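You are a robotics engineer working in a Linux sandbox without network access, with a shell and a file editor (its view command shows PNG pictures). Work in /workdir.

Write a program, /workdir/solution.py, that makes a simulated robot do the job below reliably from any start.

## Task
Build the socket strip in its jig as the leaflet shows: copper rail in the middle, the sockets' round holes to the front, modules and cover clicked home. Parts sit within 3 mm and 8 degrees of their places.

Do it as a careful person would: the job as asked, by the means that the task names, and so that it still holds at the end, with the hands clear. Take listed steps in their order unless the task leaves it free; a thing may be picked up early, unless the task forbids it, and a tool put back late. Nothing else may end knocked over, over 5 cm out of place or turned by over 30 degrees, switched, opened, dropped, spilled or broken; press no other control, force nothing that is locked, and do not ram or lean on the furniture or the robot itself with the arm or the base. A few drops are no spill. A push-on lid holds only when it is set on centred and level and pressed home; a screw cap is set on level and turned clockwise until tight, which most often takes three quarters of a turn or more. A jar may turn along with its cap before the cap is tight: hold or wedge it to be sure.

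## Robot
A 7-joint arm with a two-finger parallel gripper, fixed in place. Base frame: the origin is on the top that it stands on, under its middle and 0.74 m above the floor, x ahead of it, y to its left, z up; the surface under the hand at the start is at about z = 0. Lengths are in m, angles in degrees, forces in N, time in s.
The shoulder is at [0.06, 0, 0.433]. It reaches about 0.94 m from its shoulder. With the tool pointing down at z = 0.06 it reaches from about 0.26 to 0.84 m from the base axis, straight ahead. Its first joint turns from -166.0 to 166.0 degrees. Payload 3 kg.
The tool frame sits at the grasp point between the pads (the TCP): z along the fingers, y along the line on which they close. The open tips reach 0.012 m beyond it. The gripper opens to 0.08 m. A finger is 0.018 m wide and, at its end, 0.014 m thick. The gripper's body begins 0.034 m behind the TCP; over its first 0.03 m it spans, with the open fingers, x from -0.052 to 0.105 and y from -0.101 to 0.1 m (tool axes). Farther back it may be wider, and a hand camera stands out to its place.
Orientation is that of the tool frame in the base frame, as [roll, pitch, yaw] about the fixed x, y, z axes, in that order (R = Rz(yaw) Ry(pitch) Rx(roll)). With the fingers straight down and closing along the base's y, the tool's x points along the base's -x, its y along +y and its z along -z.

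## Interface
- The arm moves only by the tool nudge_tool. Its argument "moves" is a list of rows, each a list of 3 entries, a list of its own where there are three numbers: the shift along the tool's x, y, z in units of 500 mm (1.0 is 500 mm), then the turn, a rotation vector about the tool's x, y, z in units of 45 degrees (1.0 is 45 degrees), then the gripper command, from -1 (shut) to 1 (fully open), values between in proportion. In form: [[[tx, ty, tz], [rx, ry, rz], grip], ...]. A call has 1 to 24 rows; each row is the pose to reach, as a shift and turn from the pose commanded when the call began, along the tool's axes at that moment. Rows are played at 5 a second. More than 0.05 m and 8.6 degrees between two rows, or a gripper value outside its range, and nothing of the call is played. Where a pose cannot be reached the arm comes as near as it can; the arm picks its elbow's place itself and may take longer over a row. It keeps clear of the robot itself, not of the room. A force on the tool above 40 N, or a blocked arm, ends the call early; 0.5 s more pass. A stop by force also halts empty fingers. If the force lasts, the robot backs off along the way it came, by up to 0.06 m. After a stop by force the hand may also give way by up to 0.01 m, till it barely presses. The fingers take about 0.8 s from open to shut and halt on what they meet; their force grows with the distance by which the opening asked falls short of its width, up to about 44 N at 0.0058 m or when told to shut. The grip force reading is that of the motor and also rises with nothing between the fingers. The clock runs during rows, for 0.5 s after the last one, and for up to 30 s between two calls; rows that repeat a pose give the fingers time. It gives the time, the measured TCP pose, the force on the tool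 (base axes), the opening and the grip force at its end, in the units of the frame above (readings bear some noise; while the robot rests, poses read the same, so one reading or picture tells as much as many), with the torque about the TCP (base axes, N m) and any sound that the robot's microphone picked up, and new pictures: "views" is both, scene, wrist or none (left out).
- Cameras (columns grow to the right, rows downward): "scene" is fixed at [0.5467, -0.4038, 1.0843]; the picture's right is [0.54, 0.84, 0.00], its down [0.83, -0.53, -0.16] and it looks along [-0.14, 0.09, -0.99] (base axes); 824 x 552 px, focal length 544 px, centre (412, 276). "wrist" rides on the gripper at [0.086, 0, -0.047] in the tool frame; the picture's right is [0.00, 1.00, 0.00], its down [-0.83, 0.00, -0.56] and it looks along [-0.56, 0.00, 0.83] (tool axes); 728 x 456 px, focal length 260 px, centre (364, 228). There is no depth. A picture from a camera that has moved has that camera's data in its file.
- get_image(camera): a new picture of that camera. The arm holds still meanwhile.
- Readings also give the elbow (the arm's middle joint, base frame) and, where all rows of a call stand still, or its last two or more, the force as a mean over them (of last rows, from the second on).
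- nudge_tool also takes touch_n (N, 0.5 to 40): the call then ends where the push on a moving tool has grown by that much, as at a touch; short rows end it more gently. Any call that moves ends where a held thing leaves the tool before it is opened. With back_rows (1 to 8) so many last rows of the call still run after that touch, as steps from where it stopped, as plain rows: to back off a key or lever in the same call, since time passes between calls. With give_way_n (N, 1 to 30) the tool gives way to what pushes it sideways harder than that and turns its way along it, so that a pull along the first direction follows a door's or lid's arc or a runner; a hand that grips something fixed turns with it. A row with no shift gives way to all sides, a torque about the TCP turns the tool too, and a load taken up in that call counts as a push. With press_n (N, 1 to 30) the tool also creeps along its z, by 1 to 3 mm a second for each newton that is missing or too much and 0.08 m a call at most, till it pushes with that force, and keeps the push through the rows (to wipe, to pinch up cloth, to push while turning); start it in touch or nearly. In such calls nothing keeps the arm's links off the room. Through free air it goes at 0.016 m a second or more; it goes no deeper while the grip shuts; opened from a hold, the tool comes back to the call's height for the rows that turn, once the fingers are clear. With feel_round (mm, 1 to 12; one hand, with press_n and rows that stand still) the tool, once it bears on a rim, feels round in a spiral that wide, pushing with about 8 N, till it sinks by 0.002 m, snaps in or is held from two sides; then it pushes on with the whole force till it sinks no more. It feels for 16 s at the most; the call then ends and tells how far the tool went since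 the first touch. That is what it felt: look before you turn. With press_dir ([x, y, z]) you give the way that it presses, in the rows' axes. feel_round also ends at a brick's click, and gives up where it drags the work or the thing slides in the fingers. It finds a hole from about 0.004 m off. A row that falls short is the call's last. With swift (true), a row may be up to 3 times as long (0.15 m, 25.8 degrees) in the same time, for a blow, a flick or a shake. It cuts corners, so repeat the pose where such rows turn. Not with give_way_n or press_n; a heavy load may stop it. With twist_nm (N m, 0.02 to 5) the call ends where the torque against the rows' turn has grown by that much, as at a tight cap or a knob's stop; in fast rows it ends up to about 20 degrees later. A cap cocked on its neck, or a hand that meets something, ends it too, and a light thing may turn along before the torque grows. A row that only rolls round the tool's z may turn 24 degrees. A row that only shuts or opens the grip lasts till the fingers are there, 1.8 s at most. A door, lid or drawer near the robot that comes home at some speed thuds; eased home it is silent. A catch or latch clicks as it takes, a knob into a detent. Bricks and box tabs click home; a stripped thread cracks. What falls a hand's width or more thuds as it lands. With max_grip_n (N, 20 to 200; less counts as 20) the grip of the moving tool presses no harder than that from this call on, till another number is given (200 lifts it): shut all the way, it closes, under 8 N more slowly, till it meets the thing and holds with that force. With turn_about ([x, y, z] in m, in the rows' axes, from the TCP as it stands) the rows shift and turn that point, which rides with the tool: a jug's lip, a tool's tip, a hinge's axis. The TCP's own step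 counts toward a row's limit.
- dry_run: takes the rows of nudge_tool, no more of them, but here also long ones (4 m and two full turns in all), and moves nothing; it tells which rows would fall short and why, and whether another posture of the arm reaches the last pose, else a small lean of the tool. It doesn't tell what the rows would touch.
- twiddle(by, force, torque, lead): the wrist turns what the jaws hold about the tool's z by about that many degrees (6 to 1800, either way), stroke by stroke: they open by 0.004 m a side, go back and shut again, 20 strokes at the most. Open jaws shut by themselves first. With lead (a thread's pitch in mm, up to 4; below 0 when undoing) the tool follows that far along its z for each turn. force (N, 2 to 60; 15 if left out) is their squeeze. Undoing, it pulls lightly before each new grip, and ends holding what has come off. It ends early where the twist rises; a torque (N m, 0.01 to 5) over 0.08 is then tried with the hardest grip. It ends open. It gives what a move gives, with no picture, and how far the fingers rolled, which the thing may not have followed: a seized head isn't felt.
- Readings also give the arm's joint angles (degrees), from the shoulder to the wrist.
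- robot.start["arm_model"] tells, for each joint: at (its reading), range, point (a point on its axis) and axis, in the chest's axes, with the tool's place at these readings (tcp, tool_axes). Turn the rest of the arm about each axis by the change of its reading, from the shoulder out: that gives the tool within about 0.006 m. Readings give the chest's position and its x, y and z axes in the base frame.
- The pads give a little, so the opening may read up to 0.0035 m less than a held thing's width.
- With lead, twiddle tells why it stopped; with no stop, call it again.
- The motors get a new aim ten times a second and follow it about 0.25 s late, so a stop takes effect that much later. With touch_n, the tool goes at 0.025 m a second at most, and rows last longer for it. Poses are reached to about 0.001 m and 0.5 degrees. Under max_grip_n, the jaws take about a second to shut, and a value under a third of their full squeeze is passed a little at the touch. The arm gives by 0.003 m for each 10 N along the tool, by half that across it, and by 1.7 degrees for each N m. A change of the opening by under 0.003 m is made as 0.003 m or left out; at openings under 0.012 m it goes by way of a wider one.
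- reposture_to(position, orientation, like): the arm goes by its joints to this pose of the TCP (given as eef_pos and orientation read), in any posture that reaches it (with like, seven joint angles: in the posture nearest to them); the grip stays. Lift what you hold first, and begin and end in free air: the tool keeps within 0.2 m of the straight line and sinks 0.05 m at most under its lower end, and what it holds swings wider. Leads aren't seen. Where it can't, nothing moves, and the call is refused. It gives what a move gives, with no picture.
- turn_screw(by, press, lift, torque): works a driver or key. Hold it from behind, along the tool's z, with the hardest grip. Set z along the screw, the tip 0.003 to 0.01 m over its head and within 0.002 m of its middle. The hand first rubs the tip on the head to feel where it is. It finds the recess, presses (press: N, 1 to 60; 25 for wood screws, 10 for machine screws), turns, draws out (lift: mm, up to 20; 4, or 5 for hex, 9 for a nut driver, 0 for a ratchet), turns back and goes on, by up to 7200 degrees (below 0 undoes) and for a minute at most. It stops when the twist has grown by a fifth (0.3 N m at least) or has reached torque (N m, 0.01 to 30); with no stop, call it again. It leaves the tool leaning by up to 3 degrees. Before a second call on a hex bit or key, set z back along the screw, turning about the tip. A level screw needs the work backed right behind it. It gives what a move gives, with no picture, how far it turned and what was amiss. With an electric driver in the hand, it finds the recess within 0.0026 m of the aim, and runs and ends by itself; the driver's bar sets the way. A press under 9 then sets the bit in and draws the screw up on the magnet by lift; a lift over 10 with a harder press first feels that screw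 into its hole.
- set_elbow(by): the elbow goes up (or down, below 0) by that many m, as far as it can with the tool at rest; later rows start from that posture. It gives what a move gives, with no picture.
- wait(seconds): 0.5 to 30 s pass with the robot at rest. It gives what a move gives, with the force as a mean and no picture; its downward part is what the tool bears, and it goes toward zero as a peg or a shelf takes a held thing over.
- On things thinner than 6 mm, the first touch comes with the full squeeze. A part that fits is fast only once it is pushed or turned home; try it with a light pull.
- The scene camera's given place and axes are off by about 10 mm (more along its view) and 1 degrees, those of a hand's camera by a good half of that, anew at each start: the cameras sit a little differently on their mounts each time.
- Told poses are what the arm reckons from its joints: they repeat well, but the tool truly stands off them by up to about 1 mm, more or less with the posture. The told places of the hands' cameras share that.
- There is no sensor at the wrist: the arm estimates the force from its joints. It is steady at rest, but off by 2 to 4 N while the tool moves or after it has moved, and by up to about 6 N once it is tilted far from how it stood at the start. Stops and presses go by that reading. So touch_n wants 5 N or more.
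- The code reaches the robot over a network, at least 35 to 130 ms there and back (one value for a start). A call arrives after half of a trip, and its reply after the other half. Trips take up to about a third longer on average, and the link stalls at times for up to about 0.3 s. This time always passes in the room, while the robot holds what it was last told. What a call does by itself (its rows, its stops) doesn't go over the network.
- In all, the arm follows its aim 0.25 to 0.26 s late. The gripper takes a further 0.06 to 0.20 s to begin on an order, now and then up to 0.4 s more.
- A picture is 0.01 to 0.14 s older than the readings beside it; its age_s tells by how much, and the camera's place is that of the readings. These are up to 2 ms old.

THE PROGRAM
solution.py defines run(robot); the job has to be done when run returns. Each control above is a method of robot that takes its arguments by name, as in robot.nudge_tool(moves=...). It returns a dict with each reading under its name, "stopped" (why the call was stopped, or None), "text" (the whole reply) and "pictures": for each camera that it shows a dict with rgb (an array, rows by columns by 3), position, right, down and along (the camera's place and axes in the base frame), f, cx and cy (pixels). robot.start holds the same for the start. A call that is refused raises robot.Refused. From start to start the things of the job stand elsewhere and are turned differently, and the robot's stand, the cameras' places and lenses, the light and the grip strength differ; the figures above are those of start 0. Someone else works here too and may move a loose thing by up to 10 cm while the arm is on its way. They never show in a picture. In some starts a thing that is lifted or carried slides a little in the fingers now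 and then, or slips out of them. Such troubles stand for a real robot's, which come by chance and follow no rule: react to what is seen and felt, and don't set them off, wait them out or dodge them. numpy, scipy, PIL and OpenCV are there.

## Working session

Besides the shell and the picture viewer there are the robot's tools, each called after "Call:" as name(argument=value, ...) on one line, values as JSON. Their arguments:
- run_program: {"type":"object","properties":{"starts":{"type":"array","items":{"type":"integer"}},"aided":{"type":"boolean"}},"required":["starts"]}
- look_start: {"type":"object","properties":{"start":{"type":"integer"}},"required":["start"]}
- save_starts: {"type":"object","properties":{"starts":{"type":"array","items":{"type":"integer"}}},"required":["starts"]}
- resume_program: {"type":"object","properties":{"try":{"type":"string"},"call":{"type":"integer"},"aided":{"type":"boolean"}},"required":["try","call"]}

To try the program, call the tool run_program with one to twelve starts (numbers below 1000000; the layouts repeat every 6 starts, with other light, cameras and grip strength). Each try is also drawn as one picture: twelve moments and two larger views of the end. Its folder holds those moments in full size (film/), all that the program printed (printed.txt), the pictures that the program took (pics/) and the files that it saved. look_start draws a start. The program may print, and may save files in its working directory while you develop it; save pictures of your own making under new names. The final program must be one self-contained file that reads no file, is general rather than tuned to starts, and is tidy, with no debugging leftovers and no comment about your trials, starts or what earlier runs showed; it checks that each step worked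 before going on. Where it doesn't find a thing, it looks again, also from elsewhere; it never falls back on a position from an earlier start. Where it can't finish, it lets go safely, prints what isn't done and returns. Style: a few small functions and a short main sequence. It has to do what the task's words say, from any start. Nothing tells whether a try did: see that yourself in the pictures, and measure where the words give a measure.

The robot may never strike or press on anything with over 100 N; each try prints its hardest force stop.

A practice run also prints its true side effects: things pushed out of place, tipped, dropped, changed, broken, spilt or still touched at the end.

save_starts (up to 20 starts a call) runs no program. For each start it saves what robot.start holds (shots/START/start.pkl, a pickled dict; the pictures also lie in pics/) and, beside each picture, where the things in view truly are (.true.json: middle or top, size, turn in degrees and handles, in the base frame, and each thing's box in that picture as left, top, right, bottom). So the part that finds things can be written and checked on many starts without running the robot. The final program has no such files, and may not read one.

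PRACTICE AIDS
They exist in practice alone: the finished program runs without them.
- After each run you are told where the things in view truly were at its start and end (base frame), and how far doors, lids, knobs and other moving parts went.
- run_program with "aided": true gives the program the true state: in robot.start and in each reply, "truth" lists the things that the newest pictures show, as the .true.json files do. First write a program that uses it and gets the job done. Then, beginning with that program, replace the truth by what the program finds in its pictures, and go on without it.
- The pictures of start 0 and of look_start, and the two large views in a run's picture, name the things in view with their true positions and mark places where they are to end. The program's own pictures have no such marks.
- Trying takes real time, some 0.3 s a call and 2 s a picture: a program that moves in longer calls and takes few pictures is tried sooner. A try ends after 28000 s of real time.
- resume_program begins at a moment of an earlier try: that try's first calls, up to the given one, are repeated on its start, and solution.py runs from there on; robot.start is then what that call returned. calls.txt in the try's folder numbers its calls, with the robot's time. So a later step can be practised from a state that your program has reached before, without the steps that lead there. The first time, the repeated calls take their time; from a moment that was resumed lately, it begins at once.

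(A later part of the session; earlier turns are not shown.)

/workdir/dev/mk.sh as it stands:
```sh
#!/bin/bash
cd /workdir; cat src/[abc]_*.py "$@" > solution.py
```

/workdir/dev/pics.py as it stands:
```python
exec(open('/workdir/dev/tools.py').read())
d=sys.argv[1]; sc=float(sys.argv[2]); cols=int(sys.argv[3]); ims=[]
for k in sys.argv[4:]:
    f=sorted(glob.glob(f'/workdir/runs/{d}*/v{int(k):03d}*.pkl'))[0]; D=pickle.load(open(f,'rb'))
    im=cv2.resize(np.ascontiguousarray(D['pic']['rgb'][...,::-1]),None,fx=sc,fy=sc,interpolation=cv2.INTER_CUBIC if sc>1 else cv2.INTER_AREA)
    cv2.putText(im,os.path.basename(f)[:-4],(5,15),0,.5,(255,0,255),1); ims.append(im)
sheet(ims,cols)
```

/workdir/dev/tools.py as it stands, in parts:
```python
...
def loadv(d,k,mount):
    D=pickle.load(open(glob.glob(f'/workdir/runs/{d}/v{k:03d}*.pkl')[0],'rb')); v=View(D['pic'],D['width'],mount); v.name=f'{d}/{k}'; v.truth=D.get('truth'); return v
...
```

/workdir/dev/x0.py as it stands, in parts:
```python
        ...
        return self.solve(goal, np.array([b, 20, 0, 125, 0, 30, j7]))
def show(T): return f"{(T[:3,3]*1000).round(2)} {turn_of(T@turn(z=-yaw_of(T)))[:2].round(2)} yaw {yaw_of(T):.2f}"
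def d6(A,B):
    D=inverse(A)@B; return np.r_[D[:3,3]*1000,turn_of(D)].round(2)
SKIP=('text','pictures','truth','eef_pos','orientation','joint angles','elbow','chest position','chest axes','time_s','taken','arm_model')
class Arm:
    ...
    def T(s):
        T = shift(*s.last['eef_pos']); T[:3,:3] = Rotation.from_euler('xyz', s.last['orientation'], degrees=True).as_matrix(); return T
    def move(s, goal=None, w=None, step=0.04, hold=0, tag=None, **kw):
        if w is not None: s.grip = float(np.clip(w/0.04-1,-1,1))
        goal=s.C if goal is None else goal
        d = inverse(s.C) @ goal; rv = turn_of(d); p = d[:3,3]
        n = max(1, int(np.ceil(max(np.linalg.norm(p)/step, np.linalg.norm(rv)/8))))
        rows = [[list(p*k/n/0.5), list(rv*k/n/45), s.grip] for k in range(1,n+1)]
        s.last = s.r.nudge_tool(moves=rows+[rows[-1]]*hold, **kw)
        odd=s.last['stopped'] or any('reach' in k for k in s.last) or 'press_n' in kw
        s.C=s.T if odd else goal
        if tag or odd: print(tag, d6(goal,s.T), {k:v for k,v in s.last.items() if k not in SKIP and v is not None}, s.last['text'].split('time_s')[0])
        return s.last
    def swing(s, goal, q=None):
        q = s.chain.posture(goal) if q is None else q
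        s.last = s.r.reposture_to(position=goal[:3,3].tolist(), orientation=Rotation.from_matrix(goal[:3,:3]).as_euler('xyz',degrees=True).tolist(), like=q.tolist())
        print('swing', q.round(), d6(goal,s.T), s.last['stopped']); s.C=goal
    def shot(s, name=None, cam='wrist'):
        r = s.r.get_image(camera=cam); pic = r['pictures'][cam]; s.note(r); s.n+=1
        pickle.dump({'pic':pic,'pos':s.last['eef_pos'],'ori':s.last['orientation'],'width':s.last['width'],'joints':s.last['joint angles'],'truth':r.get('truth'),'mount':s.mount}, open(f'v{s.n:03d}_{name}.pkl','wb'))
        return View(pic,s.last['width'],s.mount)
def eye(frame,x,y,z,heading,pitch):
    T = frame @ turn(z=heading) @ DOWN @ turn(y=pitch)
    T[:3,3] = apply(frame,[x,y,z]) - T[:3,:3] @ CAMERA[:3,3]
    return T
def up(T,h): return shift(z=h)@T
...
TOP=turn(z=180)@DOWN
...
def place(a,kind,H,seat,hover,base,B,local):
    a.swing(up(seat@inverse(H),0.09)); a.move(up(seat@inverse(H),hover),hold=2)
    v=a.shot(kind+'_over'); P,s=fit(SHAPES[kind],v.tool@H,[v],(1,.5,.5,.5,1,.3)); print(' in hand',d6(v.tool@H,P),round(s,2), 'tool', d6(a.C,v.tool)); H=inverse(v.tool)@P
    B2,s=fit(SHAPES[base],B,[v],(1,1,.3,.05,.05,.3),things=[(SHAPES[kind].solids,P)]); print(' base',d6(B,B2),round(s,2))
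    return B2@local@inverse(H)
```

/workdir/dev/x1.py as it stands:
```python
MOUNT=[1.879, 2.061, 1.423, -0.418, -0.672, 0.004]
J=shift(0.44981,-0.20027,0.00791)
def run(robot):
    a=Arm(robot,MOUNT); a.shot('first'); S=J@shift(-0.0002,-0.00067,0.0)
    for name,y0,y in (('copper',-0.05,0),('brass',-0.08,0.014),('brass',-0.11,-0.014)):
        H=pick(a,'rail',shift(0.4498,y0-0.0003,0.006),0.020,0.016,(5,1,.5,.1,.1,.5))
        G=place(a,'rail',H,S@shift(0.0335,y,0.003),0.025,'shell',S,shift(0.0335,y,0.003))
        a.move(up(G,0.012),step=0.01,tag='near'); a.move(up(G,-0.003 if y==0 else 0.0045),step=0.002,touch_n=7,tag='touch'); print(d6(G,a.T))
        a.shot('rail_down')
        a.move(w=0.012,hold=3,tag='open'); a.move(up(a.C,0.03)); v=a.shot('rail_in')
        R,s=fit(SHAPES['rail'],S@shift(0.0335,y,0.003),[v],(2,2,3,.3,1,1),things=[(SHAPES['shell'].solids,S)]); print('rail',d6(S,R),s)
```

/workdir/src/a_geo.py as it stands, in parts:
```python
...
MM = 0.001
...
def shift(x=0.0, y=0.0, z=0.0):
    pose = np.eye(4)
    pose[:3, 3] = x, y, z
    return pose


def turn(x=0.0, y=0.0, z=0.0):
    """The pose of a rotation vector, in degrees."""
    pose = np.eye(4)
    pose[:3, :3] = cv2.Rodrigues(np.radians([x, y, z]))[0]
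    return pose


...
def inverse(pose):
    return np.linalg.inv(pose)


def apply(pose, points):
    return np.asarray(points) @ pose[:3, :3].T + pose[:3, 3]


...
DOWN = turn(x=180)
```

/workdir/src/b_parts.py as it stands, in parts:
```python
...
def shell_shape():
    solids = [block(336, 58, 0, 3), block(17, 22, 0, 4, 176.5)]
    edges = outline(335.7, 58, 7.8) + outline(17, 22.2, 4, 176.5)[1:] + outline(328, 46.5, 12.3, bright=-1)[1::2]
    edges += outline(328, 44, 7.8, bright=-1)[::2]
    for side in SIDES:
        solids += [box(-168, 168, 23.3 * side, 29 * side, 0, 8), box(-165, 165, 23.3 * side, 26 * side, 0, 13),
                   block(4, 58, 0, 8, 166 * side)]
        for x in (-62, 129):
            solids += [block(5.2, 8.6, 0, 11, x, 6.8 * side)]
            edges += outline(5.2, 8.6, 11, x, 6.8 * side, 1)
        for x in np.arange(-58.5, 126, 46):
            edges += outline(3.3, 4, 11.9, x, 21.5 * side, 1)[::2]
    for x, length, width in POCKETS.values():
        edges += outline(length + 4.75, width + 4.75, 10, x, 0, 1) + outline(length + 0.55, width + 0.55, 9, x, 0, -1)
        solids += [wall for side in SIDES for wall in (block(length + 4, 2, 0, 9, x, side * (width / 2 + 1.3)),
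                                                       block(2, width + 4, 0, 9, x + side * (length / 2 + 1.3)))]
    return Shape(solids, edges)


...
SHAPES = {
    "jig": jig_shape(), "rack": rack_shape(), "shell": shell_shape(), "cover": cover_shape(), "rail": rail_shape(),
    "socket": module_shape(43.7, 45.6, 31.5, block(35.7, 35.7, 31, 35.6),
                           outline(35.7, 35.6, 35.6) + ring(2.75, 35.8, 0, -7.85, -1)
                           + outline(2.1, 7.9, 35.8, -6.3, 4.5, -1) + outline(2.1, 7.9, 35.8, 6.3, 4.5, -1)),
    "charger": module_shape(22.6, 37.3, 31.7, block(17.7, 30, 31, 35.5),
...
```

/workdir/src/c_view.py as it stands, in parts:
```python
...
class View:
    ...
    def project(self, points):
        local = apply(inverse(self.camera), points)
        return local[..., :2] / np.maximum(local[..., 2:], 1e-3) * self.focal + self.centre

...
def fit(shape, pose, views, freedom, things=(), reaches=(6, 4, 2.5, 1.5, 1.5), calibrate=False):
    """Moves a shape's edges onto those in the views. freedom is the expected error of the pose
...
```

View /tmp/a.png

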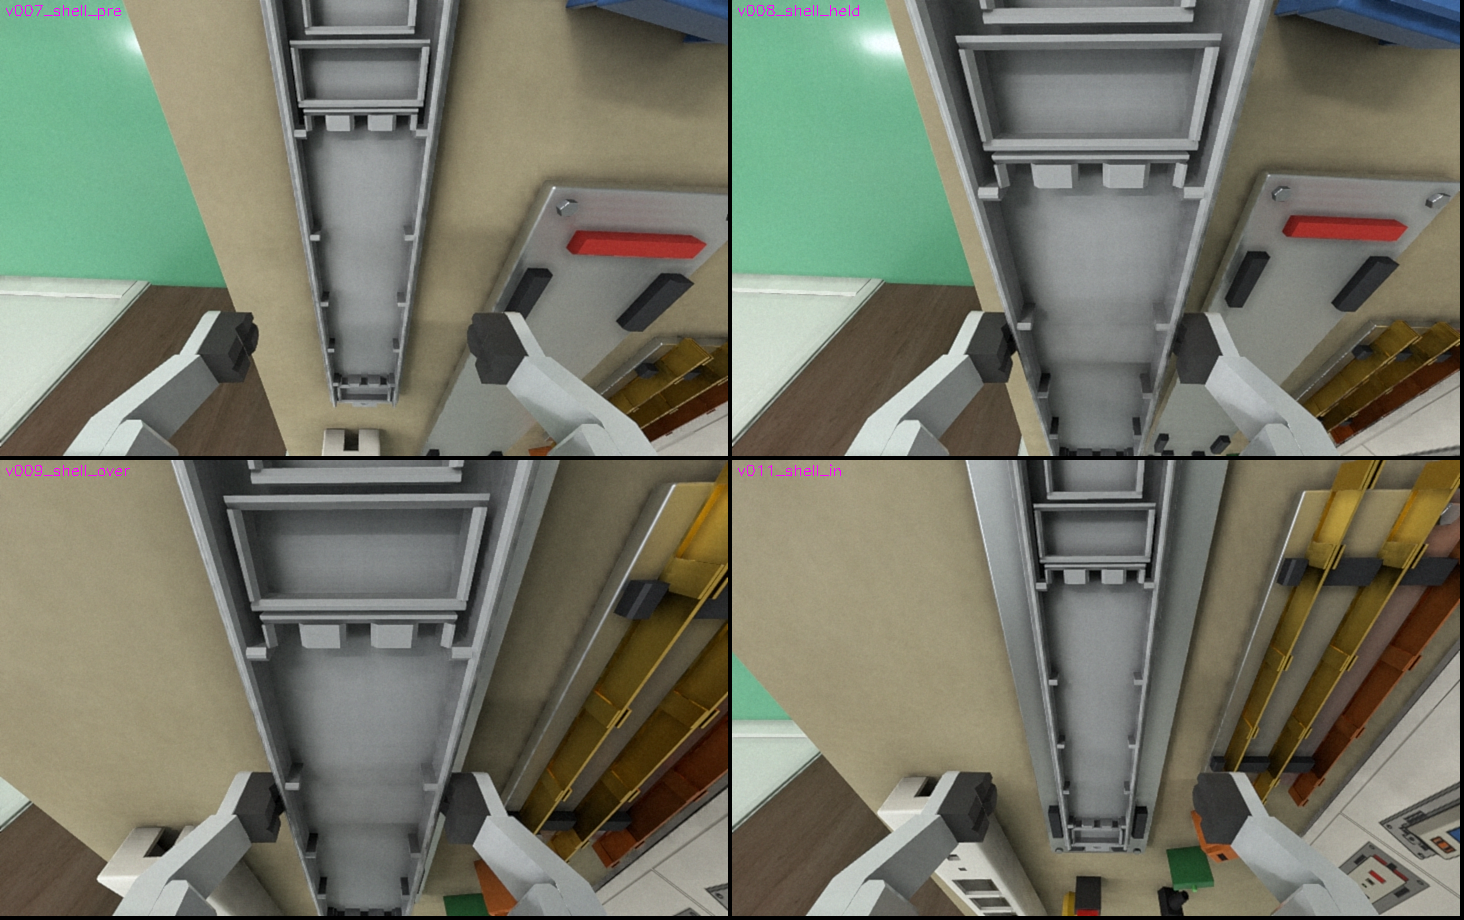

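```bash
cd /workdir; cat > /tmp/v.py <<'E'
exec(open('/workdir/dev/tools.py').read())
m=np.array([1.879, 2.061, 1.423, -0.418, -0.672, 0.004]); v=loadv('007_start3',8,m)
P,s=fit(SHAPES['shell'],v.tool@inverse(shift(z=0.014)@turn(z=180)@DOWN),[v],(2,1,1,1,2,.5)); print(s)
xs=np.arange(-72,-52,0.04); ys=np.arange(-26,26,0.04); X,Y=np.meshgrid(xs,ys,indexing='ij')
px=v.project(apply(P,np.dstack([X,Y,X*0+11])*MM)); im=cv2.remap(v.rgb,np.float32(px),None,cv2.INTER_CUBIC); im=np.clip(im*1.3,0,255).astype(np.uint8)[...,::-1].copy()
for y in range(-25,26): 
    c=int((y+26)/.04); cv2.line(im,(c,0),(c,15 if y%5 else 40),(0,0,255)); cv2.line(im,(c,300),(c,310 if y%5 else 330),(0,0,255))
for x in range(-72,-52): c=int((x+72)/.04); cv2.line(im,(0,c),(15 if x%5 else 40,c),(0,0,255))
cv2.imwrite('/tmp/a.png',im)
E
python /tmp/v.py
```

```text
0.6666790442777027
```

View /tmp/a.png

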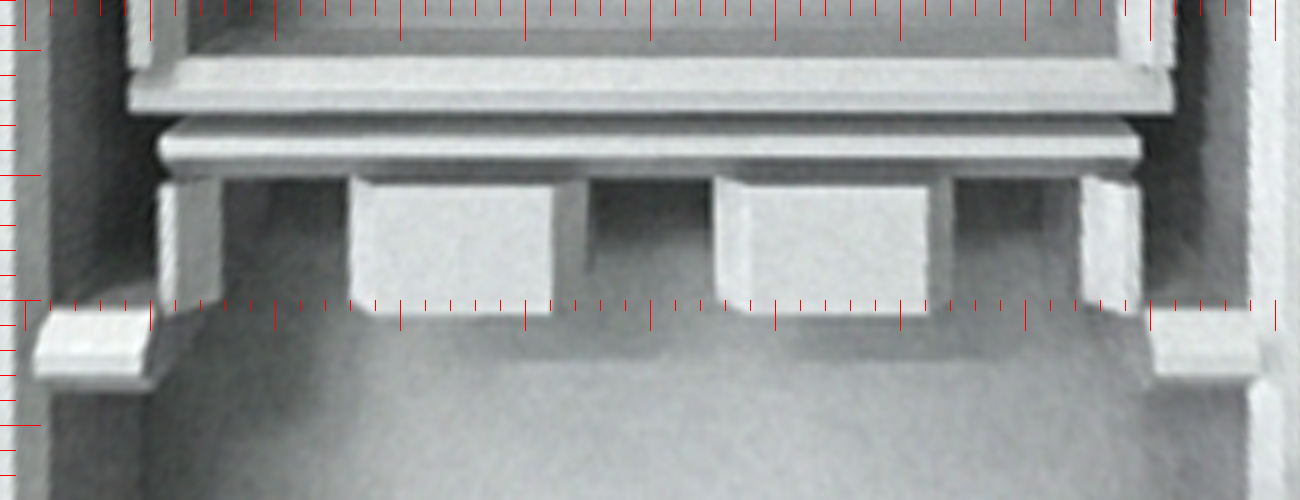

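```bash
cd /workdir; sed -i 's/block(5.2, 8.6, 0, 11, x, 6.8 \* side)/block(5.2, 7.2, 0, 11, x, 7.5 * side)/; s/outline(5.2, 8.6, 11, x, 6.8 \* side, 1)/outline(5.2, 7.2, 11, x, 7.5 * side, 1)[::2] + outline(5.2, 9.9, 9.5, x, 7.5 * side, 1)[1::2]/' src/b_parts.py; sed -i 's/0\.014),(/0.015),(/; s/-0\.014))/-0.015))/' dev/x1.py; sed -i "s/^SKIP=(/SKIP=(\"joints allow a turn about the tool's z of\",'wrist_torque',/" dev/x0.py; grep -n "0.015" dev/x1.py; dev/mk.sh dev/x0.py dev/x1.py
```

```text
5:    for name,y0,y in (('copper',-0.05,0),('brass',-0.08,0.015),('brass',-0.11,-0.015)):
```

Call:
resume_program(try="007_start3", call=30, aided=true)

```text
start 3: the program ran to its end; ended at 84 s after 52 calls; force stops 4, the hardest at 40 N; side effects: none; picture: runs/008_start3/film.png
truly, at the start (base frame, m): bottom shell middle [0.299, -0.324, 0.007], turned 3.0 degrees; brass rail middle [0.45, -0.08, 0.013], turned 0.0 degrees; copper rail middle [0.45, -0.05, 0.013], turned 0.0 degrees; brass rail middle [0.45, -0.11, 0.013], turned 0.0 degrees; cord boot middle [0.753, -0.107, 0.014], turned -20.0 degrees; socket module middle [0.176, -0.239, 0.018], turned -9.0 degrees; socket module middle [0.057, -0.269, 0.018], turned 16.0 degrees; socket module middle [0.25, -0.034, 0.018], turned 13.0 degrees; socket module middle [0.185, -0.089, 0.018], turned 4.0 degrees; switch module middle [0.736, -0.212, 0.019], turned -3.0 degrees; breaker module middle [0.788, -0.229, 0.02], turned -24.0 degrees; charger module middle [0.585, -0.096, 0.018], turned 35.0 degrees; surge module middle [0.659, -0.109, 0.018], turned 14.0 degrees; strip cover middle [0.704, -0.315, 0.016], turned 4.0 degrees
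truly, at the end (base frame, m): bottom shell middle [0.447, -0.19, 0.022], turned 0.0 degrees; brass rail middle [0.451, -0.08, 0.013], turned -1.0 degrees; copper rail middle [0.45, -0.05, 0.013], turned 0.0 degrees; brass rail middle [0.452, -0.109, 0.013], turned 0.0 degrees; cord boot middle [0.753, -0.107, 0.014], turned -20.0 degrees; socket module middle [0.176, -0.239, 0.018], turned -9.0 degrees; socket module middle [0.057, -0.269, 0.018], turned 16.0 degrees; socket module middle [0.25, -0.028, 0.018], turned 8.0 degrees; socket module middle [0.185, -0.089, 0.018], turned 4.0 degrees; switch module middle [0.736, -0.212, 0.019], turned -3.0 degrees; breaker module middle [0.788, -0.229, 0.02], turned -24.0 degrees; charger module middle [0.585, -0.097, 0.018], turned 35.0 degrees; surge module middle [0.659, -0.109, 0.018], turned 14.0 degrees; strip cover middle [0.704, -0.315, 0.016], turned 4.0 degrees; leaflet middle [0.513, 0.09, 0.133], turned 1.0 degrees
 [-2.4, -1.0, -0.7], 'width': 0.0, 'grip_force': 23.5, 'stops so far': '3, the hardest at 40 N'} 
touch [-0.49 -0.03 -0.26  0.25 -0.2  -0.1 ] {'wrist_force': [-1.6, -1.3, -1.1], 'width': 0.0, 'grip_force': 23.0, 'stops so far': '3, the hardest at 40 N'} 
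[-0.49 -0.02 -4.76  0.25 -0.2  -0.1 ]
open [-0.39 -0.03 -0.26  0.25 -0.1  -0.1 ] {'wrist_force': [-1.6, -1.3, -1.1], 'mean force': [-1.56, -1.25, -1.1], 'width': 0.012, 'grip_force': 0.1, 'stops so far': '3, the hardest at 40 N'} 
rail [3.351e+01 1.492e+01 3.010e+00 0.000e+00 0.000e+00 1.000e-02] 0.035324513649152484
swing [-16.  20.  -0. 153.  -0.   8. -16.] [ 0.  -0.2 -0.3  0.2 -0.1 -0.1] None
rail seen [ 450.42 -111.8     6.  ] [-0. -0.] yaw -0.43 0.46
down [ -2.49  -1.38 -16.9   -0.8   -1.1   -0.24] {'stopped': 'stopped in row 3: the force on the tool passed its limit at 40 N (the readings are from after the stop); the commanded pose is now the measured one', 'wrist_force': [-4.1, 0.8, 1.6], 'width': 0.0166, 'grip_force': 1.3, 'stops so far': '4, the hardest at 40 N', 'stopped in row 3': 'the force on the tool passed its limit at 40 N (the readings are from after the stop); the commanded pose is now the measured one'} 
shut [-0.01 -0.9  -0.21 -0.   -0.    0.  ] {'wrist_force': [-4.0, 1.2, 2.8], 'mean force': [-3.87, 1.27, 2.37], 'width': 0.0086, 'grip_force': 29.9, 'stops so far': '4, the hardest at 40 N'} 
lift [ 0.61 -0.61  0.5  -0.   -0.2  -0.13] {'wrist_force': [-1.7, 1.4, -2.7], 'width': 0.005, 'grip_force': 30.0, 'stops so far': '4, the hardest at 40 N'} 
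 in hand [-0.33 -0.35  0.35  0.06 -0.18 -0.09] 0.6 tool [ 0.77 -1.4   0.15 -0.06 -0.16 -0.08]
swing [-27.  26.  -0. 140.  -0.  14. -27.] [-0.7  -0.23 -0.24 -0.06 -0.08  0.09] None
 in hand [ 0.06 -0.02  0.04 -0.09 -0.32  0.  ] 0.62 tool [ 0.31 -1.28 -0.43 -0.04 -0.04  0.11]
 base [ 0.02 -0.33  0.   -0.   -0.   -0.05] 0.11
near [-0.44 -0.16  0.01 -0.17  0.1   0.04] {'wrist_force': [-3.4, 0.9, 0.2], 'width': 0.005, 'grip_force': 30.2, 'stops so far': '4, the hardest at 40 N'} 
touch [-0.03 -0.46 -0.39 -0.17  0.6   0.04] {'wrist_force': [-1.6, 0.0, 0.8], 'width': 0.005, 'grip_force': 30.3, 'stops so far': '4, the hardest at 40 N'} 
[ 0.01 -0.45 -4.89 -0.17  0.6   0.04]
open [ 0.17 -0.36 -0.38  0.13  0.2   0.03] {'wrist_force': [-1.5, 1.8, -0.8], 'mean force': [-1.62, 1.41, -0.44], 'width': 0.012, 'grip_force': 0.0, 'stops so far': '4, the hardest at 40 N'} 
rail [ 3.499e+01 -1.472e+01  2.550e+00  4.000e-02  2.000e-02  3.700e-01] 0.4225437791050086
```

```bash
cd /workdir; cut -c1-330 runs/008_start3/printed.txt | sed "s/'stopped': [^}]*'wrist_force/STOP 'wf/; s/'stopped in.*//; s/'stops so far.*//" | head -32; ls runs/008_start3/*.pkl; python dev/pics.py 008 .8 2 2 3 4 5 7 8
```

```text
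swing [ -7.  19.  -0. 155.  -0.   6.  -7.] [-0.4  0.2  0.1  0.2  0.   0.2] None
rail seen [449.58 -50.32   6.03] [-0.01  0.  ] yaw 0.03 0.74
None [ -2.02  -2.98 -18.97  -0.31  -0.2    0.23] {STOP 'wf': [-2.4, 0.5, 0.1], 'width': 0.0539, 'grip_force': 1.7, 
down [ -3.02  -6.68 -28.57  -1.11  -0.41   0.52] {STOP 'wf': [-2.2, -1.7, -0.2], 'width': 0.0163, 'grip_force': 0.1, 
shut [-0.49  0.89  0.52  0.5   0.2   0.1 ] {'wrist_force': [-2.4, 1.1, 0.1], 'mean force': [-2.23, 1.21, 0.09], 'width': 0.0, 'grip_force': 23.7, 
lift [-0.12  1.72  0.23  0.19  0.2   0.13] {'wrist_force': [-0.4, -1.4, 0.2], 'width': 0.0, 'grip_force': 23.3, 
 in hand [ 0.37 -0.35 -0.06 -0.17 -0.21  0.15] 0.28 tool [ 0.1   0.83 -0.36  0.2   0.14  0.11]
swing [-25.  26.   0. 141.   0.  14. -25.] [-0.38  0.45  0.27  0.17  0.09 -0.25] None
 in hand [-0.23  0.04  0.   -0.02 -0.06 -0.02] 0.04 tool [ 0.13 -1.12 -0.24  0.13  0.05 -0.21]
 base [ 0.06 -0.22  0.02 -0.    0.01 -0.01] 0.67
near [-0.16  0.03 -0.12  0.19  0.02 -0.24] {'wrist_force': [-3.5, 0.9, -1.6], 'width': 0.0, 'grip_force': 23.7, 
touch [-0.36 -0.17 -0.02  0.19  0.02 -0.24] {'wrist_force': [-2.4, -1.4, -1.7], 'width': 0.0, 'grip_force': 23.4, 
[-0.38 -0.18  2.98  0.19  0.02 -0.24]
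open [-0.56  0.63 -0.02  0.19  0.02 -0.24] {'wrist_force': [-2.2, 2.2, -0.8], 'mean force': [-2.32, 1.33, -1.04], 'width': 0.0107, 'grip_force': 0.1, 
rail [ 3.371e+01  2.700e-01  2.980e+00 -1.000e-02  0.000e+00  1.500e-01] 0.044679336496146714
swing [-12.  19.  -0. 154.  -0.   7. -12.] [-0.1  0.6  0.5  0.1 -0.3  0.2] None
rail seen [448.38 -80.25   6.  ] [ 0. -0.] yaw -0.01 0.04
down [ -0.92   0.35 -25.7    0.2   -0.1   -0.11] {STOP 'wf': [-2.4, 0.9, -0.7], 'width': 0.0104, 'grip_force': 0.1, 
shut [-0.3  0.4 -0.1 -0.1 -0.  -0. ] {'wrist_force': [-3.3, 0.7, 2.7], 'mean force': [-3.22, 0.61, 2.66], 'width': 0.0, 'grip_force': 23.6, 
lift [ 0.38 -0.05  0.3   0.2  -0.2  -0.11] {'wrist_force': [-1.8, -0.5, 0.1], 'width': 0.0, 'grip_force': 23.5, 
 in hand [-0.02  0.17 -0.03 -0.03  0.    0.03] 0.08 tool [ 0.76 -0.91  0.07  0.16 -0.15 -0.12]
swing [-24.  25.   0. 142.   0.  13. -24.] [-0.07  0.92 -0.06  0.23 -0.2  -0.13] None
 in hand [-0.06  0.14 -0.   -0.02 -0.   -0.04] 0.04 tool [ 0.11 -0.93 -0.27  0.17 -0.14 -0.15]
 base [ 0.01 -0.   -0.    0.   -0.   -0.02] 0.03
near [-0.29  0.07  0.54  0.25 -0.1  -0.1 ] {'wrist_force': [-2.4, -1.0, -0.7], 'width': 0.0, 'grip_force': 23.5, 
touch [-0.49 -0.03 -0.26  0.25 -0.2  -0.1 ] {'wrist_force': [-1.6, -1.3, -1.1], 'width': 0.0, 'grip_force': 23.0, 
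[-0.49 -0.02 -4.76  0.25 -0.2  -0.1 ]
open [-0.39 -0.03 -0.26  0.25 -0.1  -0.1 ] {'wrist_force': [-1.6, -1.3, -1.1], 'mean force': [-1.56, -1.25, -1.1], 'width': 0.012, 'grip_force': 0.1, 
rail [3.351e+01 1.492e+01 3.010e+00 0.000e+00 0.000e+00 1.000e-02] 0.035324513649152484
swing [-16.  20.  -0. 153.  -0.   8. -16.] [ 0.  -0.2 -0.3  0.2 -0.1 -0.1] None
rail seen [ 450.42 -111.8     6.  ] [-0. -0.] yaw -0.43 0.46
down [ -2.49  -1.38 -16.9   -0.8   -1.1   -0.24] {STOP 'wf': [-4.1, 0.8, 1.6], 'width': 0.0166, 'grip_force': 1.3, 
runs/008_start3/v001_first.pkl
runs/008_start3/v002_rail_pre.pkl
runs/008_start3/v003_rail_held.pkl
runs/008_start3/v004_rail_over.pkl
runs/008_start3/v005_rail_down.pkl
runs/008_start3/v006_rail_in.pkl
runs/008_start3/v007_rail_pre.pkl
runs/008_start3/v008_rail_held.pkl
runs/008_start3/v009_rail_over.pkl
runs/008_start3/v010_rail_down.pkl
runs/008_start3/v011_rail_in.pkl
runs/008_start3/v012_rail_pre.pkl
runs/008_start3/v013_rail_held.pkl
runs/008_start3/v014_rail_over.pkl
runs/008_start3/v015_rail_down.pkl
runs/008_start3/v016_rail_in.pkl
```

View /tmp/a.png

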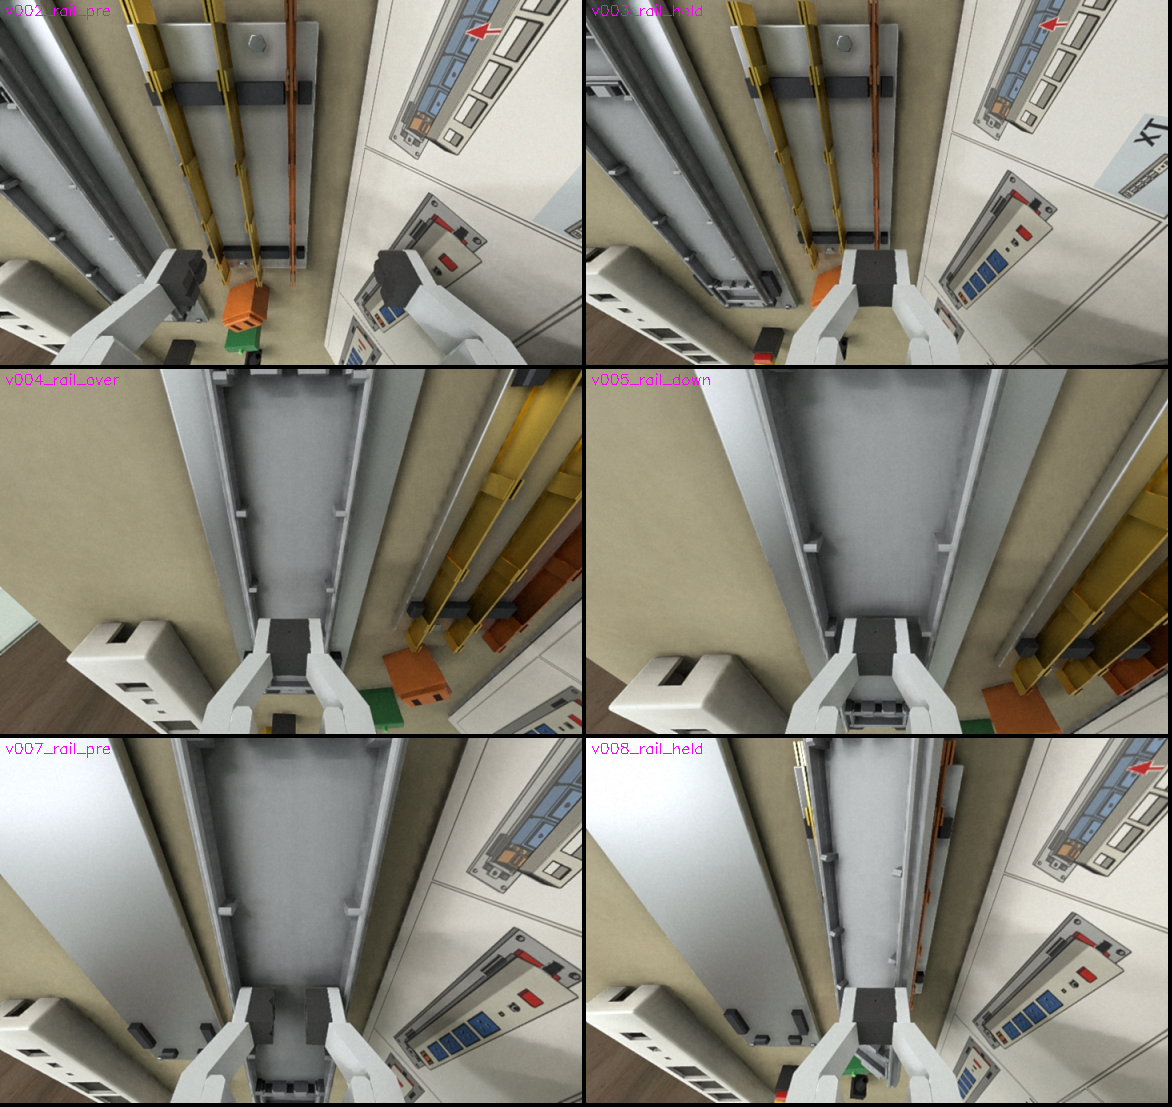

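```bash
cd /workdir; cat > dev/x1.py <<'E'
MOUNT=[1.879, 2.061, 1.423, -0.418, -0.672, 0.004]
J=shift(0.44981,-0.20027,0.00791)
def run(robot):
    a=Arm(robot,MOUNT); a.shot('first'); S=J@shift(-0.0002,-0.00067,0.0)
    a.move(up(a.C,0.1),w=0.016)
    for x,y,z,h,p in ((0.06,0.0,0.3,270,0),(0.06,-0.03,0.42,270,0),(0.3,0.02,0.25,300,-5),(-0.1,0.1,0.25,200,0)):
        a.swing(eye(J,x,y,z,h,p)); a.shot('leaf')
    for roll,y in ((0,-0.05),(10,-0.04),(20,-0.03)):
        G=shift(0.45,y,0.035)@turn(x=roll)@TOP
        a.swing(up(G,0.08)); a.move(up(G,0.05)); a.move(G,step=0.004,touch_n=6,tag='touch'); print('contact',roll,show(a.T)); a.move(up(a.C,0.04))
    a.move(up(a.C,0.04)@shift(y=-0.0))
    for name,y0,y,roll in (('copper',-0.05,0,20),('brass',-0.08,0.015,5),('brass',-0.11,-0.015,0)):
        T0=shift(0.4498,y0-0.0003,0.006); G=shift(z=0.0105)@turn(x=roll)@shift(z=0.0095)@TOP
        a.swing(T0@G@shift(z=-0.09)); a.move(T0@G@shift(z=-0.03),w=0.018,hold=2)
        v=a.shot('rail_pre'); T,s=fit(SHAPES['rail'],T0,[v],(5,1,.5,.1,.1,.5),reaches=(8,6,4,2.5,1.5,1.5)); print('seen',show(T),round(s,2),d6(a.C,v.tool)); a.C=v.tool
        a.move(T@G,step=0.005,touch_n=7,hold=1,tag='down'); a.shot('at'); a.move(w=0,hold=3,tag='shut',max_grip_n=20); a.shot('shut')
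        a.move(a.C@shift(z=-0.004),step=0.002,tag='lift1'); a.shot('lift1')
        a.move(a.C@shift(z=-0.05),step=0.02,tag='lift',max_grip_n=200)
        G0=shift(z=0.020)@TOP
        v=a.shot('rail_held'); H,s=fit(SHAPES['rail'],v.tool@inverse(G0),[v],(2,.5,2,2,3,.5),reaches=(8,6,4,2.5,1.5,1.5)); print(' in hand',d6(v.tool@inverse(G0),H),round(s,2)); H=inverse(v.tool)@H
        if a.last['width']<0.002: return
        G=place(a,'rail',H,S@shift(0.0335,y,0.003),0.025,'shell',S,shift(0.0335,y,0.003))
        a.move(up(G,0.012),step=0.01,tag='near'); a.move(up(G,0.0025 if y==0 else 0.0055),step=0.002,touch_n=7,tag='touch'); print(d6(G,a.T))
        a.shot('rail_down')
        a.move(w=0.012,hold=3,tag='open'); a.move(up(a.C,0.03)); v=a.shot('rail_in')
        R,s=fit(SHAPES['rail'],S@shift(0.0335,y,0.003),[v],(2,2,3,.3,1,1),things=[(SHAPES['shell'].solids,S)]); print('rail',d6(S,R),s)
E
python - <<'E'
s=open('/workdir/dev/x0.py').read()
s=s.replace("{k:v for k,v in s.last.items() if k not in SKIP and v is not None}","{k:(v[:40] if isinstance(v,str) and k=='stopped' else v) for k,v in s.last.items() if k not in SKIP and v is not None and not k.startswith('stopped in') and not k.startswith('stops so')}")
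s=s.replace("def show(T): return","np.set_printoptions(suppress=True)\ndef show(T): return")
s=s.replace("'tool', d6(a.C,v.tool)); H=inverse(v.tool)@P","'tool', d6(a.C,v.tool)); H=inverse(v.tool)@P; a.C=v.tool")
open('/workdir/dev/x0.py','w').write(s)
E
dev/mk.sh dev/x0.py dev/x1.py
```

```text
(no output)
```

Call:
resume_program(try="007_start3", call=30, aided=true)

```text
start 3: the program ran to its end; ended at 117 s after 83 calls; force stops 0; side effects: none; picture: runs/009_start3/film.png
truly, at the start (base frame, m): bottom shell middle [0.299, -0.324, 0.007], turned 3.0 degrees; brass rail middle [0.45, -0.08, 0.013], turned 0.0 degrees; copper rail middle [0.45, -0.05, 0.013], turned 0.0 degrees; brass rail middle [0.45, -0.11, 0.013], turned 0.0 degrees; cord boot middle [0.753, -0.107, 0.014], turned -20.0 degrees; socket module middle [0.176, -0.239, 0.018], turned -9.0 degrees; socket module middle [0.057, -0.269, 0.018], turned 16.0 degrees; socket module middle [0.25, -0.034, 0.018], turned 13.0 degrees; socket module middle [0.185, -0.089, 0.018], turned 4.0 degrees; switch module middle [0.736, -0.212, 0.019], turned -3.0 degrees; breaker module middle [0.788, -0.229, 0.02], turned -24.0 degrees; charger module middle [0.585, -0.096, 0.018], turned 35.0 degrees; surge module middle [0.659, -0.109, 0.018], turned 14.0 degrees; strip cover middle [0.704, -0.315, 0.016], turned 4.0 degrees
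truly, at the end (base frame, m): bottom shell middle [0.426, -0.157, 0.018], turned 0.0 degrees; brass rail middle [0.483, -0.126, 0.011], turned 0.0 degrees; copper rail middle [0.451, -0.172, 0.01], turned 1.0 degrees; brass rail middle [0.484, -0.215, 0.015], turned 0.0 degrees; cord boot middle [0.753, -0.107, 0.014], turned -20.0 degrees; socket module middle [0.176, -0.239, 0.018], turned -9.0 degrees; socket module middle [0.057, -0.269, 0.018], turned 16.0 degrees; socket module middle [0.25, -0.034, 0.018], turned 13.0 degrees; socket module middle [0.185, -0.089, 0.018], turned 4.0 degrees; switch module middle [0.736, -0.212, 0.019], turned -3.0 degrees; breaker module middle [0.788, -0.229, 0.02], turned -24.0 degrees; charger module middle [0.585, -0.096, 0.018], turned 35.0 degrees; surge module middle [0.659, -0.109, 0.018], turned 14.0 degrees; strip cover middle [0.704, -0.315, 0.016], turned 4.0 degrees; leaflet middle [0.514, 0.086, 0.133], turned 1.0 degrees
rip_force': 19.2} 
lift1 [-0.32  0.97  0.19  0.    0.2  -0.02] {'wrist_force': [-1.1, -1.8, -0.4], 'width': 0.0036, 'grip_force': 18.5} 
lift [ 0.58  1.06 -0.1   0.    0.3  -0.01] {'wrist_force': [-2.4, 0.5, -2.0], 'width': 0.0034, 'grip_force': 30.1} 
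 in hand [0.2  0.29 0.57 0.56 0.18 0.  ] 0.64
swing [-24.  25.  -0. 142.  -2.  12. -22.] [ 0.05 -0.36  0.24 -0.16 -0.12  0.2 ] None
 in hand [-0.03 -0.    0.05  0.   -0.08 -0.01] 0.67 tool [ 0.31 -1.13  0.09 -0.23 -0.13  0.26]
 base [-0.06 -0.07  0.01  0.   -0.   -0.09] 0.06
near [-1.03  0.14 -2.5   0.34  0.3  -0.38] {'wrist_force': [-2.8, -1.1, 5.6], 'width': 0.0034, 'grip_force': 30.0} 
touch [-0.64 -0.32 -7.99  0.24 -0.   -0.38] {'stopped': 'stopped in row 4: the force on the tool ', 'wrist_force': [-2.9, -1.2, 4.3], 'width': 0.0034, 'grip_force': 29.8} 
[ -0.65  -0.37 -13.49   0.24  -0.    -0.38]
open [ 0.19  1.21  0.58 -0.    0.    0.  ] {'wrist_force': [-3.4, -1.2, 1.5], 'mean force': [-3.29, -1.13, 2.11], 'width': 0.0124, 'grip_force': 0.3} 
rail [32.69 12.14  3.77  0.   -0.03 -1.27] 0.2697772586086124
swing [-16.  22.  -0. 152.  -0.   6. -16.] [ 0.4  0.3  0.5  0.1 -0.1 -0.2] None
seen [ 449.71 -109.84    6.06] [ 0. -0.] yaw -0.10 0.74 [-0.03 -0.64 -0.35  0.05 -0.04 -0.2 ]
down [0.51 0.64 0.66 0.1  0.   0.2 ] {'wrist_force': [-2.0, -0.7, -0.7], 'width': 0.0182, 'grip_force': 0.0} 
shut [0.52 0.74 0.56 0.1  0.   0.2 ] {'wrist_force': [-2.0, -0.9, -0.4], 'mean force': [-2.05, -0.78, -0.48], 'width': 0.0036, 'grip_force': 18.1} 
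lift1 [0.31 0.44 0.76 0.1  0.   0.2 ] {'wrist_force': [-2.5, -0.7, -1.7], 'width': 0.0036, 'grip_force': 18.3} 
lift [0.11 0.55 0.56 0.1  0.   0.2 ] {'wrist_force': [-1.2, -1.1, -1.7], 'width': 0.0034, 'grip_force': 30.3} 
 in hand [ 0.74  0.23  1.05 -0.12 -0.26  0.04] 0.66
swing [-27.  26.  -0. 140.  -0.  14. -27.] [-0.04  0.51 -0.24 -0.08 -0.06 -0.04] None
 in hand [-0.01 -0.03  0.04  0.05 -0.01 -0.04] 0.65 tool [ 0.51 -0.69 -0.87 -0.12 -0.08  0.03]
 base [-0.08 -0.09 -0.   -0.    0.    0.02] 0.1
near [-0.31  1.05  0.42 -0.13 -0.07  0.12] {'wrist_force': [-1.7, 0.7, -1.9], 'width': 0.0034, 'grip_force': 30.3} 
touch [-0.81  0.75  1.11 -0.13 -0.07  0.12] {'wrist_force': [-2.5, 0.7, -0.6], 'width': 0.0034, 'grip_force': 30.0} 
[-0.78  0.76 -4.39 -0.13 -0.07  0.12]
open [-0.91  0.85  1.01  0.27  0.13  0.12] {'wrist_force': [-4.3, 1.1, -1.2], 'mean force': [-3.97, 1.03, -1.12], 'width': 0.0124, 'grip_force': 0.0} 
rail [ 34.57 -14.48   2.68  -0.03  -0.02  -0.06] 0.7270662911545539
```

```bash
cd /workdir; cut -c1-250 runs/009_start3/printed.txt; ls runs/009_start3/*.pkl | xargs -n1 basename | tr '\n' ' '
```

```text
swing [ -14.    3.   -0.  144.   -0.   33. -104.] [ 0.03 -0.59 -0.59  0.1   0.1  -0.  ] None
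swing [ -18.   -9.    0.  137.   -0.   52. -108.] [-0.07 -0.19  0.11  0.2   0.1   0.1 ] None
swing [ -10.   35.    0.  100.    5.   48. -133.] [-0.55 -0.21  0.63 -0.19  0.1   0.1 ] None
swing [-11.  -1.   0. 160.  -0.  20. -31.] [ 0.01 -0.26  0.21 -0.2  -0.2  -0.  ] None
swing [ -7.  21.  -0. 154.  -0.   5.  -7.] [-0.3 -0.1  0.5  0.3 -0.  -0. ] None
touch [ -0.1  -0.7 -33.2  -0.1  -0.   -0. ] {'stopped': 'stopped in row 6: the force on the tool ', 'wrist_force': [-1.1, -0.8, -1.0], 'width': 0.0164, 'grip_force': 0.0} 
contact 0 [450.1 -50.7  68.2] [-179.9    0. ] yaw 180.00
swing [ -4.  21.   2. 150.  46.  13. -48.] [-0.4  -0.08 -0.12  0.2  -0.13  0.18] None
touch [  0.3    3.68 -20.88   0.2   -0.13   0.18] {'stopped': 'stopped in row 10: the force on the tool', 'wrist_force': [-2.2, -0.2, -0.1], 'width': 0.0164, 'grip_force': 0.1} 
contact 10 [449.7 -40.   56.2] [-170.2     0.58] yaw 179.80
swing [ -6.  22.   2. 147.  57.  23. -61.] [-0.3  -0.13  0.06  0.1  -0.03  0.09] None
touch [-0.7   0.12 -3.26 -0.   -0.03  0.09] {'stopped': 'stopped in row 13: the force on the tool', 'wrist_force': [-2.5, -1.2, 1.7], 'width': 0.0164, 'grip_force': 0.0} 
contact 20 [450.7 -31.   38.1] [-160.      0.28] yaw 179.90
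swing [-15.  23.   1. 145.  51.  25. -62.] [ 0.6  -0.19  0.04  0.1  -0.03  0.09] None
seen [449.68 -50.61   6.  ] [0.   0.01] yaw -0.01 0.71 [ 0.77 -0.9  -1.16  0.06 -0.03  0.12]
down [-0.81  1.23  0.58  0.2  -0.04  0.08] {'stopped': 'stopped in row 8: the force on the tool ', 'wrist_force': [-1.2, -0.1, 1.5], 'width': 0.0164, 'grip_force': 0.0} 
shut [-0.1  -2.32 -0.94  0.5  -0.13  0.06] {'wrist_force': [-3.6, -5.3, 1.6], 'mean force': [-2.82, -3.77, 1.53], 'width': 0.0036, 'grip_force': 18.4} 
lift1 [ 0.4  -1.07 -0.11  0.4  -0.13  0.06] {'wrist_force': [-2.0, -5.3, -1.7], 'width': 0.0036, 'grip_force': 18.7} 
lift [ 0.37  0.11  0.26 -0.3   0.09  0.03] {'wrist_force': [-2.4, -1.0, -0.7], 'width': 0.0034, 'grip_force': 30.0} 
 in hand [-0.69 -0.07  0.86 -1.3  -0.18  0.  ] 0.65
swing [-25.  26.   0. 140.   4.  15. -29.] [-0.44 -0.2   0.34  0.1  -0.18 -0.1 ] None
 in hand [ 0.06  0.03  0.04  0.09 -0.1  -0.03] 0.66 tool [ 0.42 -1.03 -0.38 -0.03 -0.11 -0.11]
 base [-0.24 -0.22 -0.02  0.    0.01 -0.06] 0.46
near [-0.5   1.14  0.51 -0.08 -0.19 -0.14] {'wrist_force': [-3.2, 0.5, -0.5], 'width': 0.0034, 'grip_force': 30.6} 
touch [-0.4   1.05  0.4  -0.08 -0.19 -0.14] {'wrist_force': [-1.5, 0.9, -1.9], 'width': 0.0034, 'grip_force': 29.6} 
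[-0.39  1.1  -2.09 -0.08 -0.19 -0.14]
open [-0.5   1.05  0.4   0.02 -0.2   0.36] {'wrist_force': [-2.2, 1.4, -0.9], 'mean force': [-2.17, 1.36, -1.08], 'width': 0.0107, 'grip_force': 0.1} 
rail [33.76 -0.36  3.83 -0.03  0.03 -0.07] 0.33314921247398077
swing [-12.  22.   2. 151.  27.   9. -37.] [ 0.1  -0.03  0.02  0.3  -0.31  0.07] None
seen [449.78 -80.61   6.05] [0. 0.] yaw -0.03 0.71 [-0.01 -0.67 -0.27  0.19 -0.13  0.04]
down [-0.12  0.62  0.27  0.    0.3  -0.01] {'wrist_force': [-1.0, -0.6, -0.6], 'width': 0.0178, 'grip_force': 0.0} 
shut [-0.22  0.52  0.26  0.    0.2  -0.02] {'wrist_force': [-0.4, -0.5, -1.0], 'mean force': [-0.95, -0.67, -0.68], 'width': 0.0036, 'grip_force': 19.2} 
lift1 [-0.32  0.97  0.19  0.    0.2  -0.02] {'wrist_force': [-1.1, -1.8, -0.4], 'width': 0.0036, 'grip_force': 18.5} 
lift [ 0.58  1.06 -0.1   0.    0.3  -0.01] {'wrist_force': [-2.4, 0.5, -2.0], 'width': 0.0034, 'grip_force': 30.1} 
 in hand [0.2  0.29 0.57 0.56 0.18 0.  ] 0.64
swing [-24.  25.  -0. 142.  -2.  12. -22.] [ 0.05 -0.36  0.24 -0.16 -0.12  0.2 ] None
 in hand [-0.03 -0.    0.05  0.   -0.08 -0.01] 0.67 tool [ 0.31 -1.13  0.09 -0.23 -0.13  0.26]
 base [-0.06 -0.07  0.01  0.   -0.   -0.09] 0.06
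near [-1.03  0.14 -2.5   0.34  0.3  -0.38] {'wrist_force': [-2.8, -1.1, 5.6], 'width': 0.0034, 'grip_force': 30.0} 
touch [-0.64 -0.32 -7.99  0.24 -0.   -0.38] {'stopped': 'stopped in row 4: the force on the tool ', 'wrist_force': [-2.9, -1.2, 4.3], 'width': 0.0034, 'grip_force': 29.8} 
[ -0.65  -0.37 -13.49   0.24  -0.    -0.38]
open [ 0.19  1.21  0.58 -0.    0.    0.  ] {'wrist_force': [-3.4, -1.2, 1.5], 'mean force': [-3.29, -1.13, 2.11], 'width': 0.0124, 'grip_force': 0.3} 
rail [32.69 12.14  3.77  0.   -0.03 -1.27] 0.2697772586086124
swing [-16.  22.  -0. 152.  -0.   6. -16.] [ 0.4  0.3  0.5  0.1 -0.1 -0.2] None
seen [ 449.71 -109.84    6.06] [ 0. -0.] yaw -0.10 0.74 [-0.03 -0.64 -0.35  0.05 -0.04 -0.2 ]
down [0.51 0.64 0.66 0.1  0.   0.2 ] {'wrist_force': [-2.0, -0.7, -0.7], 'width': 0.0182, 'grip_force': 0.0} 
shut [0.52 0.74 0.56 0.1  0.   0.2 ] {'wrist_force': [-2.0, -0.9, -0.4], 'mean force': [-2.05, -0.78, -0.48], 'width': 0.0036, 'grip_force': 18.1} 
lift1 [0.31 0.44 0.76 0.1  0.   0.2 ] {'wrist_force': [-2.5, -0.7, -1.7], 'width': 0.0036, 'grip_force': 18.3} 
lift [0.11 0.55 0.56 0.1  0.   0.2 ] {'wrist_force': [-1.2, -1.1, -1.7], 'width': 0.0034, 'grip_force': 30.3} 
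 in hand [ 0.74  0.23  1.05 -0.12 -0.26  0.04] 0.66
swing [-27.  26.  -0. 140.  -0.  14. -27.] [-0.04  0.51 -0.24 -0.08 -0.06 -0.04] None
 in hand [-0.01 -0.03  0.04  0.05 -0.01 -0.04] 0.65 tool [ 0.51 -0.69 -0.87 -0.12 -0.08  0.03]
 base [-0.08 -0.09 -0.   -0.    0.    0.02] 0.1
near [-0.31  1.05  0.42 -0.13 -0.07  0.12] {'wrist_force': [-1.7, 0.7, -1.9], 'width': 0.0034, 'grip_force': 30.3} 
touch [-0.81  0.75  1.11 -0.13 -0.07  0.12] {'wrist_force': [-2.5, 0.7, -0.6], 'width': 0.0034, 'grip_force': 30.0} 
[-0.78  0.76 -4.39 -0.13 -0.07  0.12]
open [-0.91  0.85  1.01  0.27  0.13  0.12] {'wrist_force': [-4.3, 1.1, -1.2], 'mean force': [-3.97, 1.03, -1.12], 'width': 0.0124, 'grip_force': 0.0} 
rail [ 34.57 -14.48   2.68  -0.03  -0.02  -0.06] 0.7270662911545539
v001_first.pkl v002_leaf.pkl v003_leaf.pkl v004_leaf.pkl v005_leaf.pkl v006_rail_pre.pkl v007_at.pkl v008_shut.pkl v009_lift1.pkl v010_rail_held.pkl v011_rail_over.pkl v012_rail_down.pkl v013_rail_in.pkl v014_rail_pre.pkl v015_at.pkl v016_shut.pkl v017_lift1.pkl v018_rail_held.pkl v019_rail_over.pkl v020_rail_down.pkl v021_rail_in.pkl v022_rail_pre.pkl v023_at.pkl v024_shut.pkl v025_lift1.pkl v026_rail_held.pkl v027_rail_over.pkl v028_rail_down.pkl v029_rail_in.pkl 
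```

```bash
cd /workdir; python dev/pics.py 009 1 2 8 11 12 13 14 29
```

```text
(no output)
```

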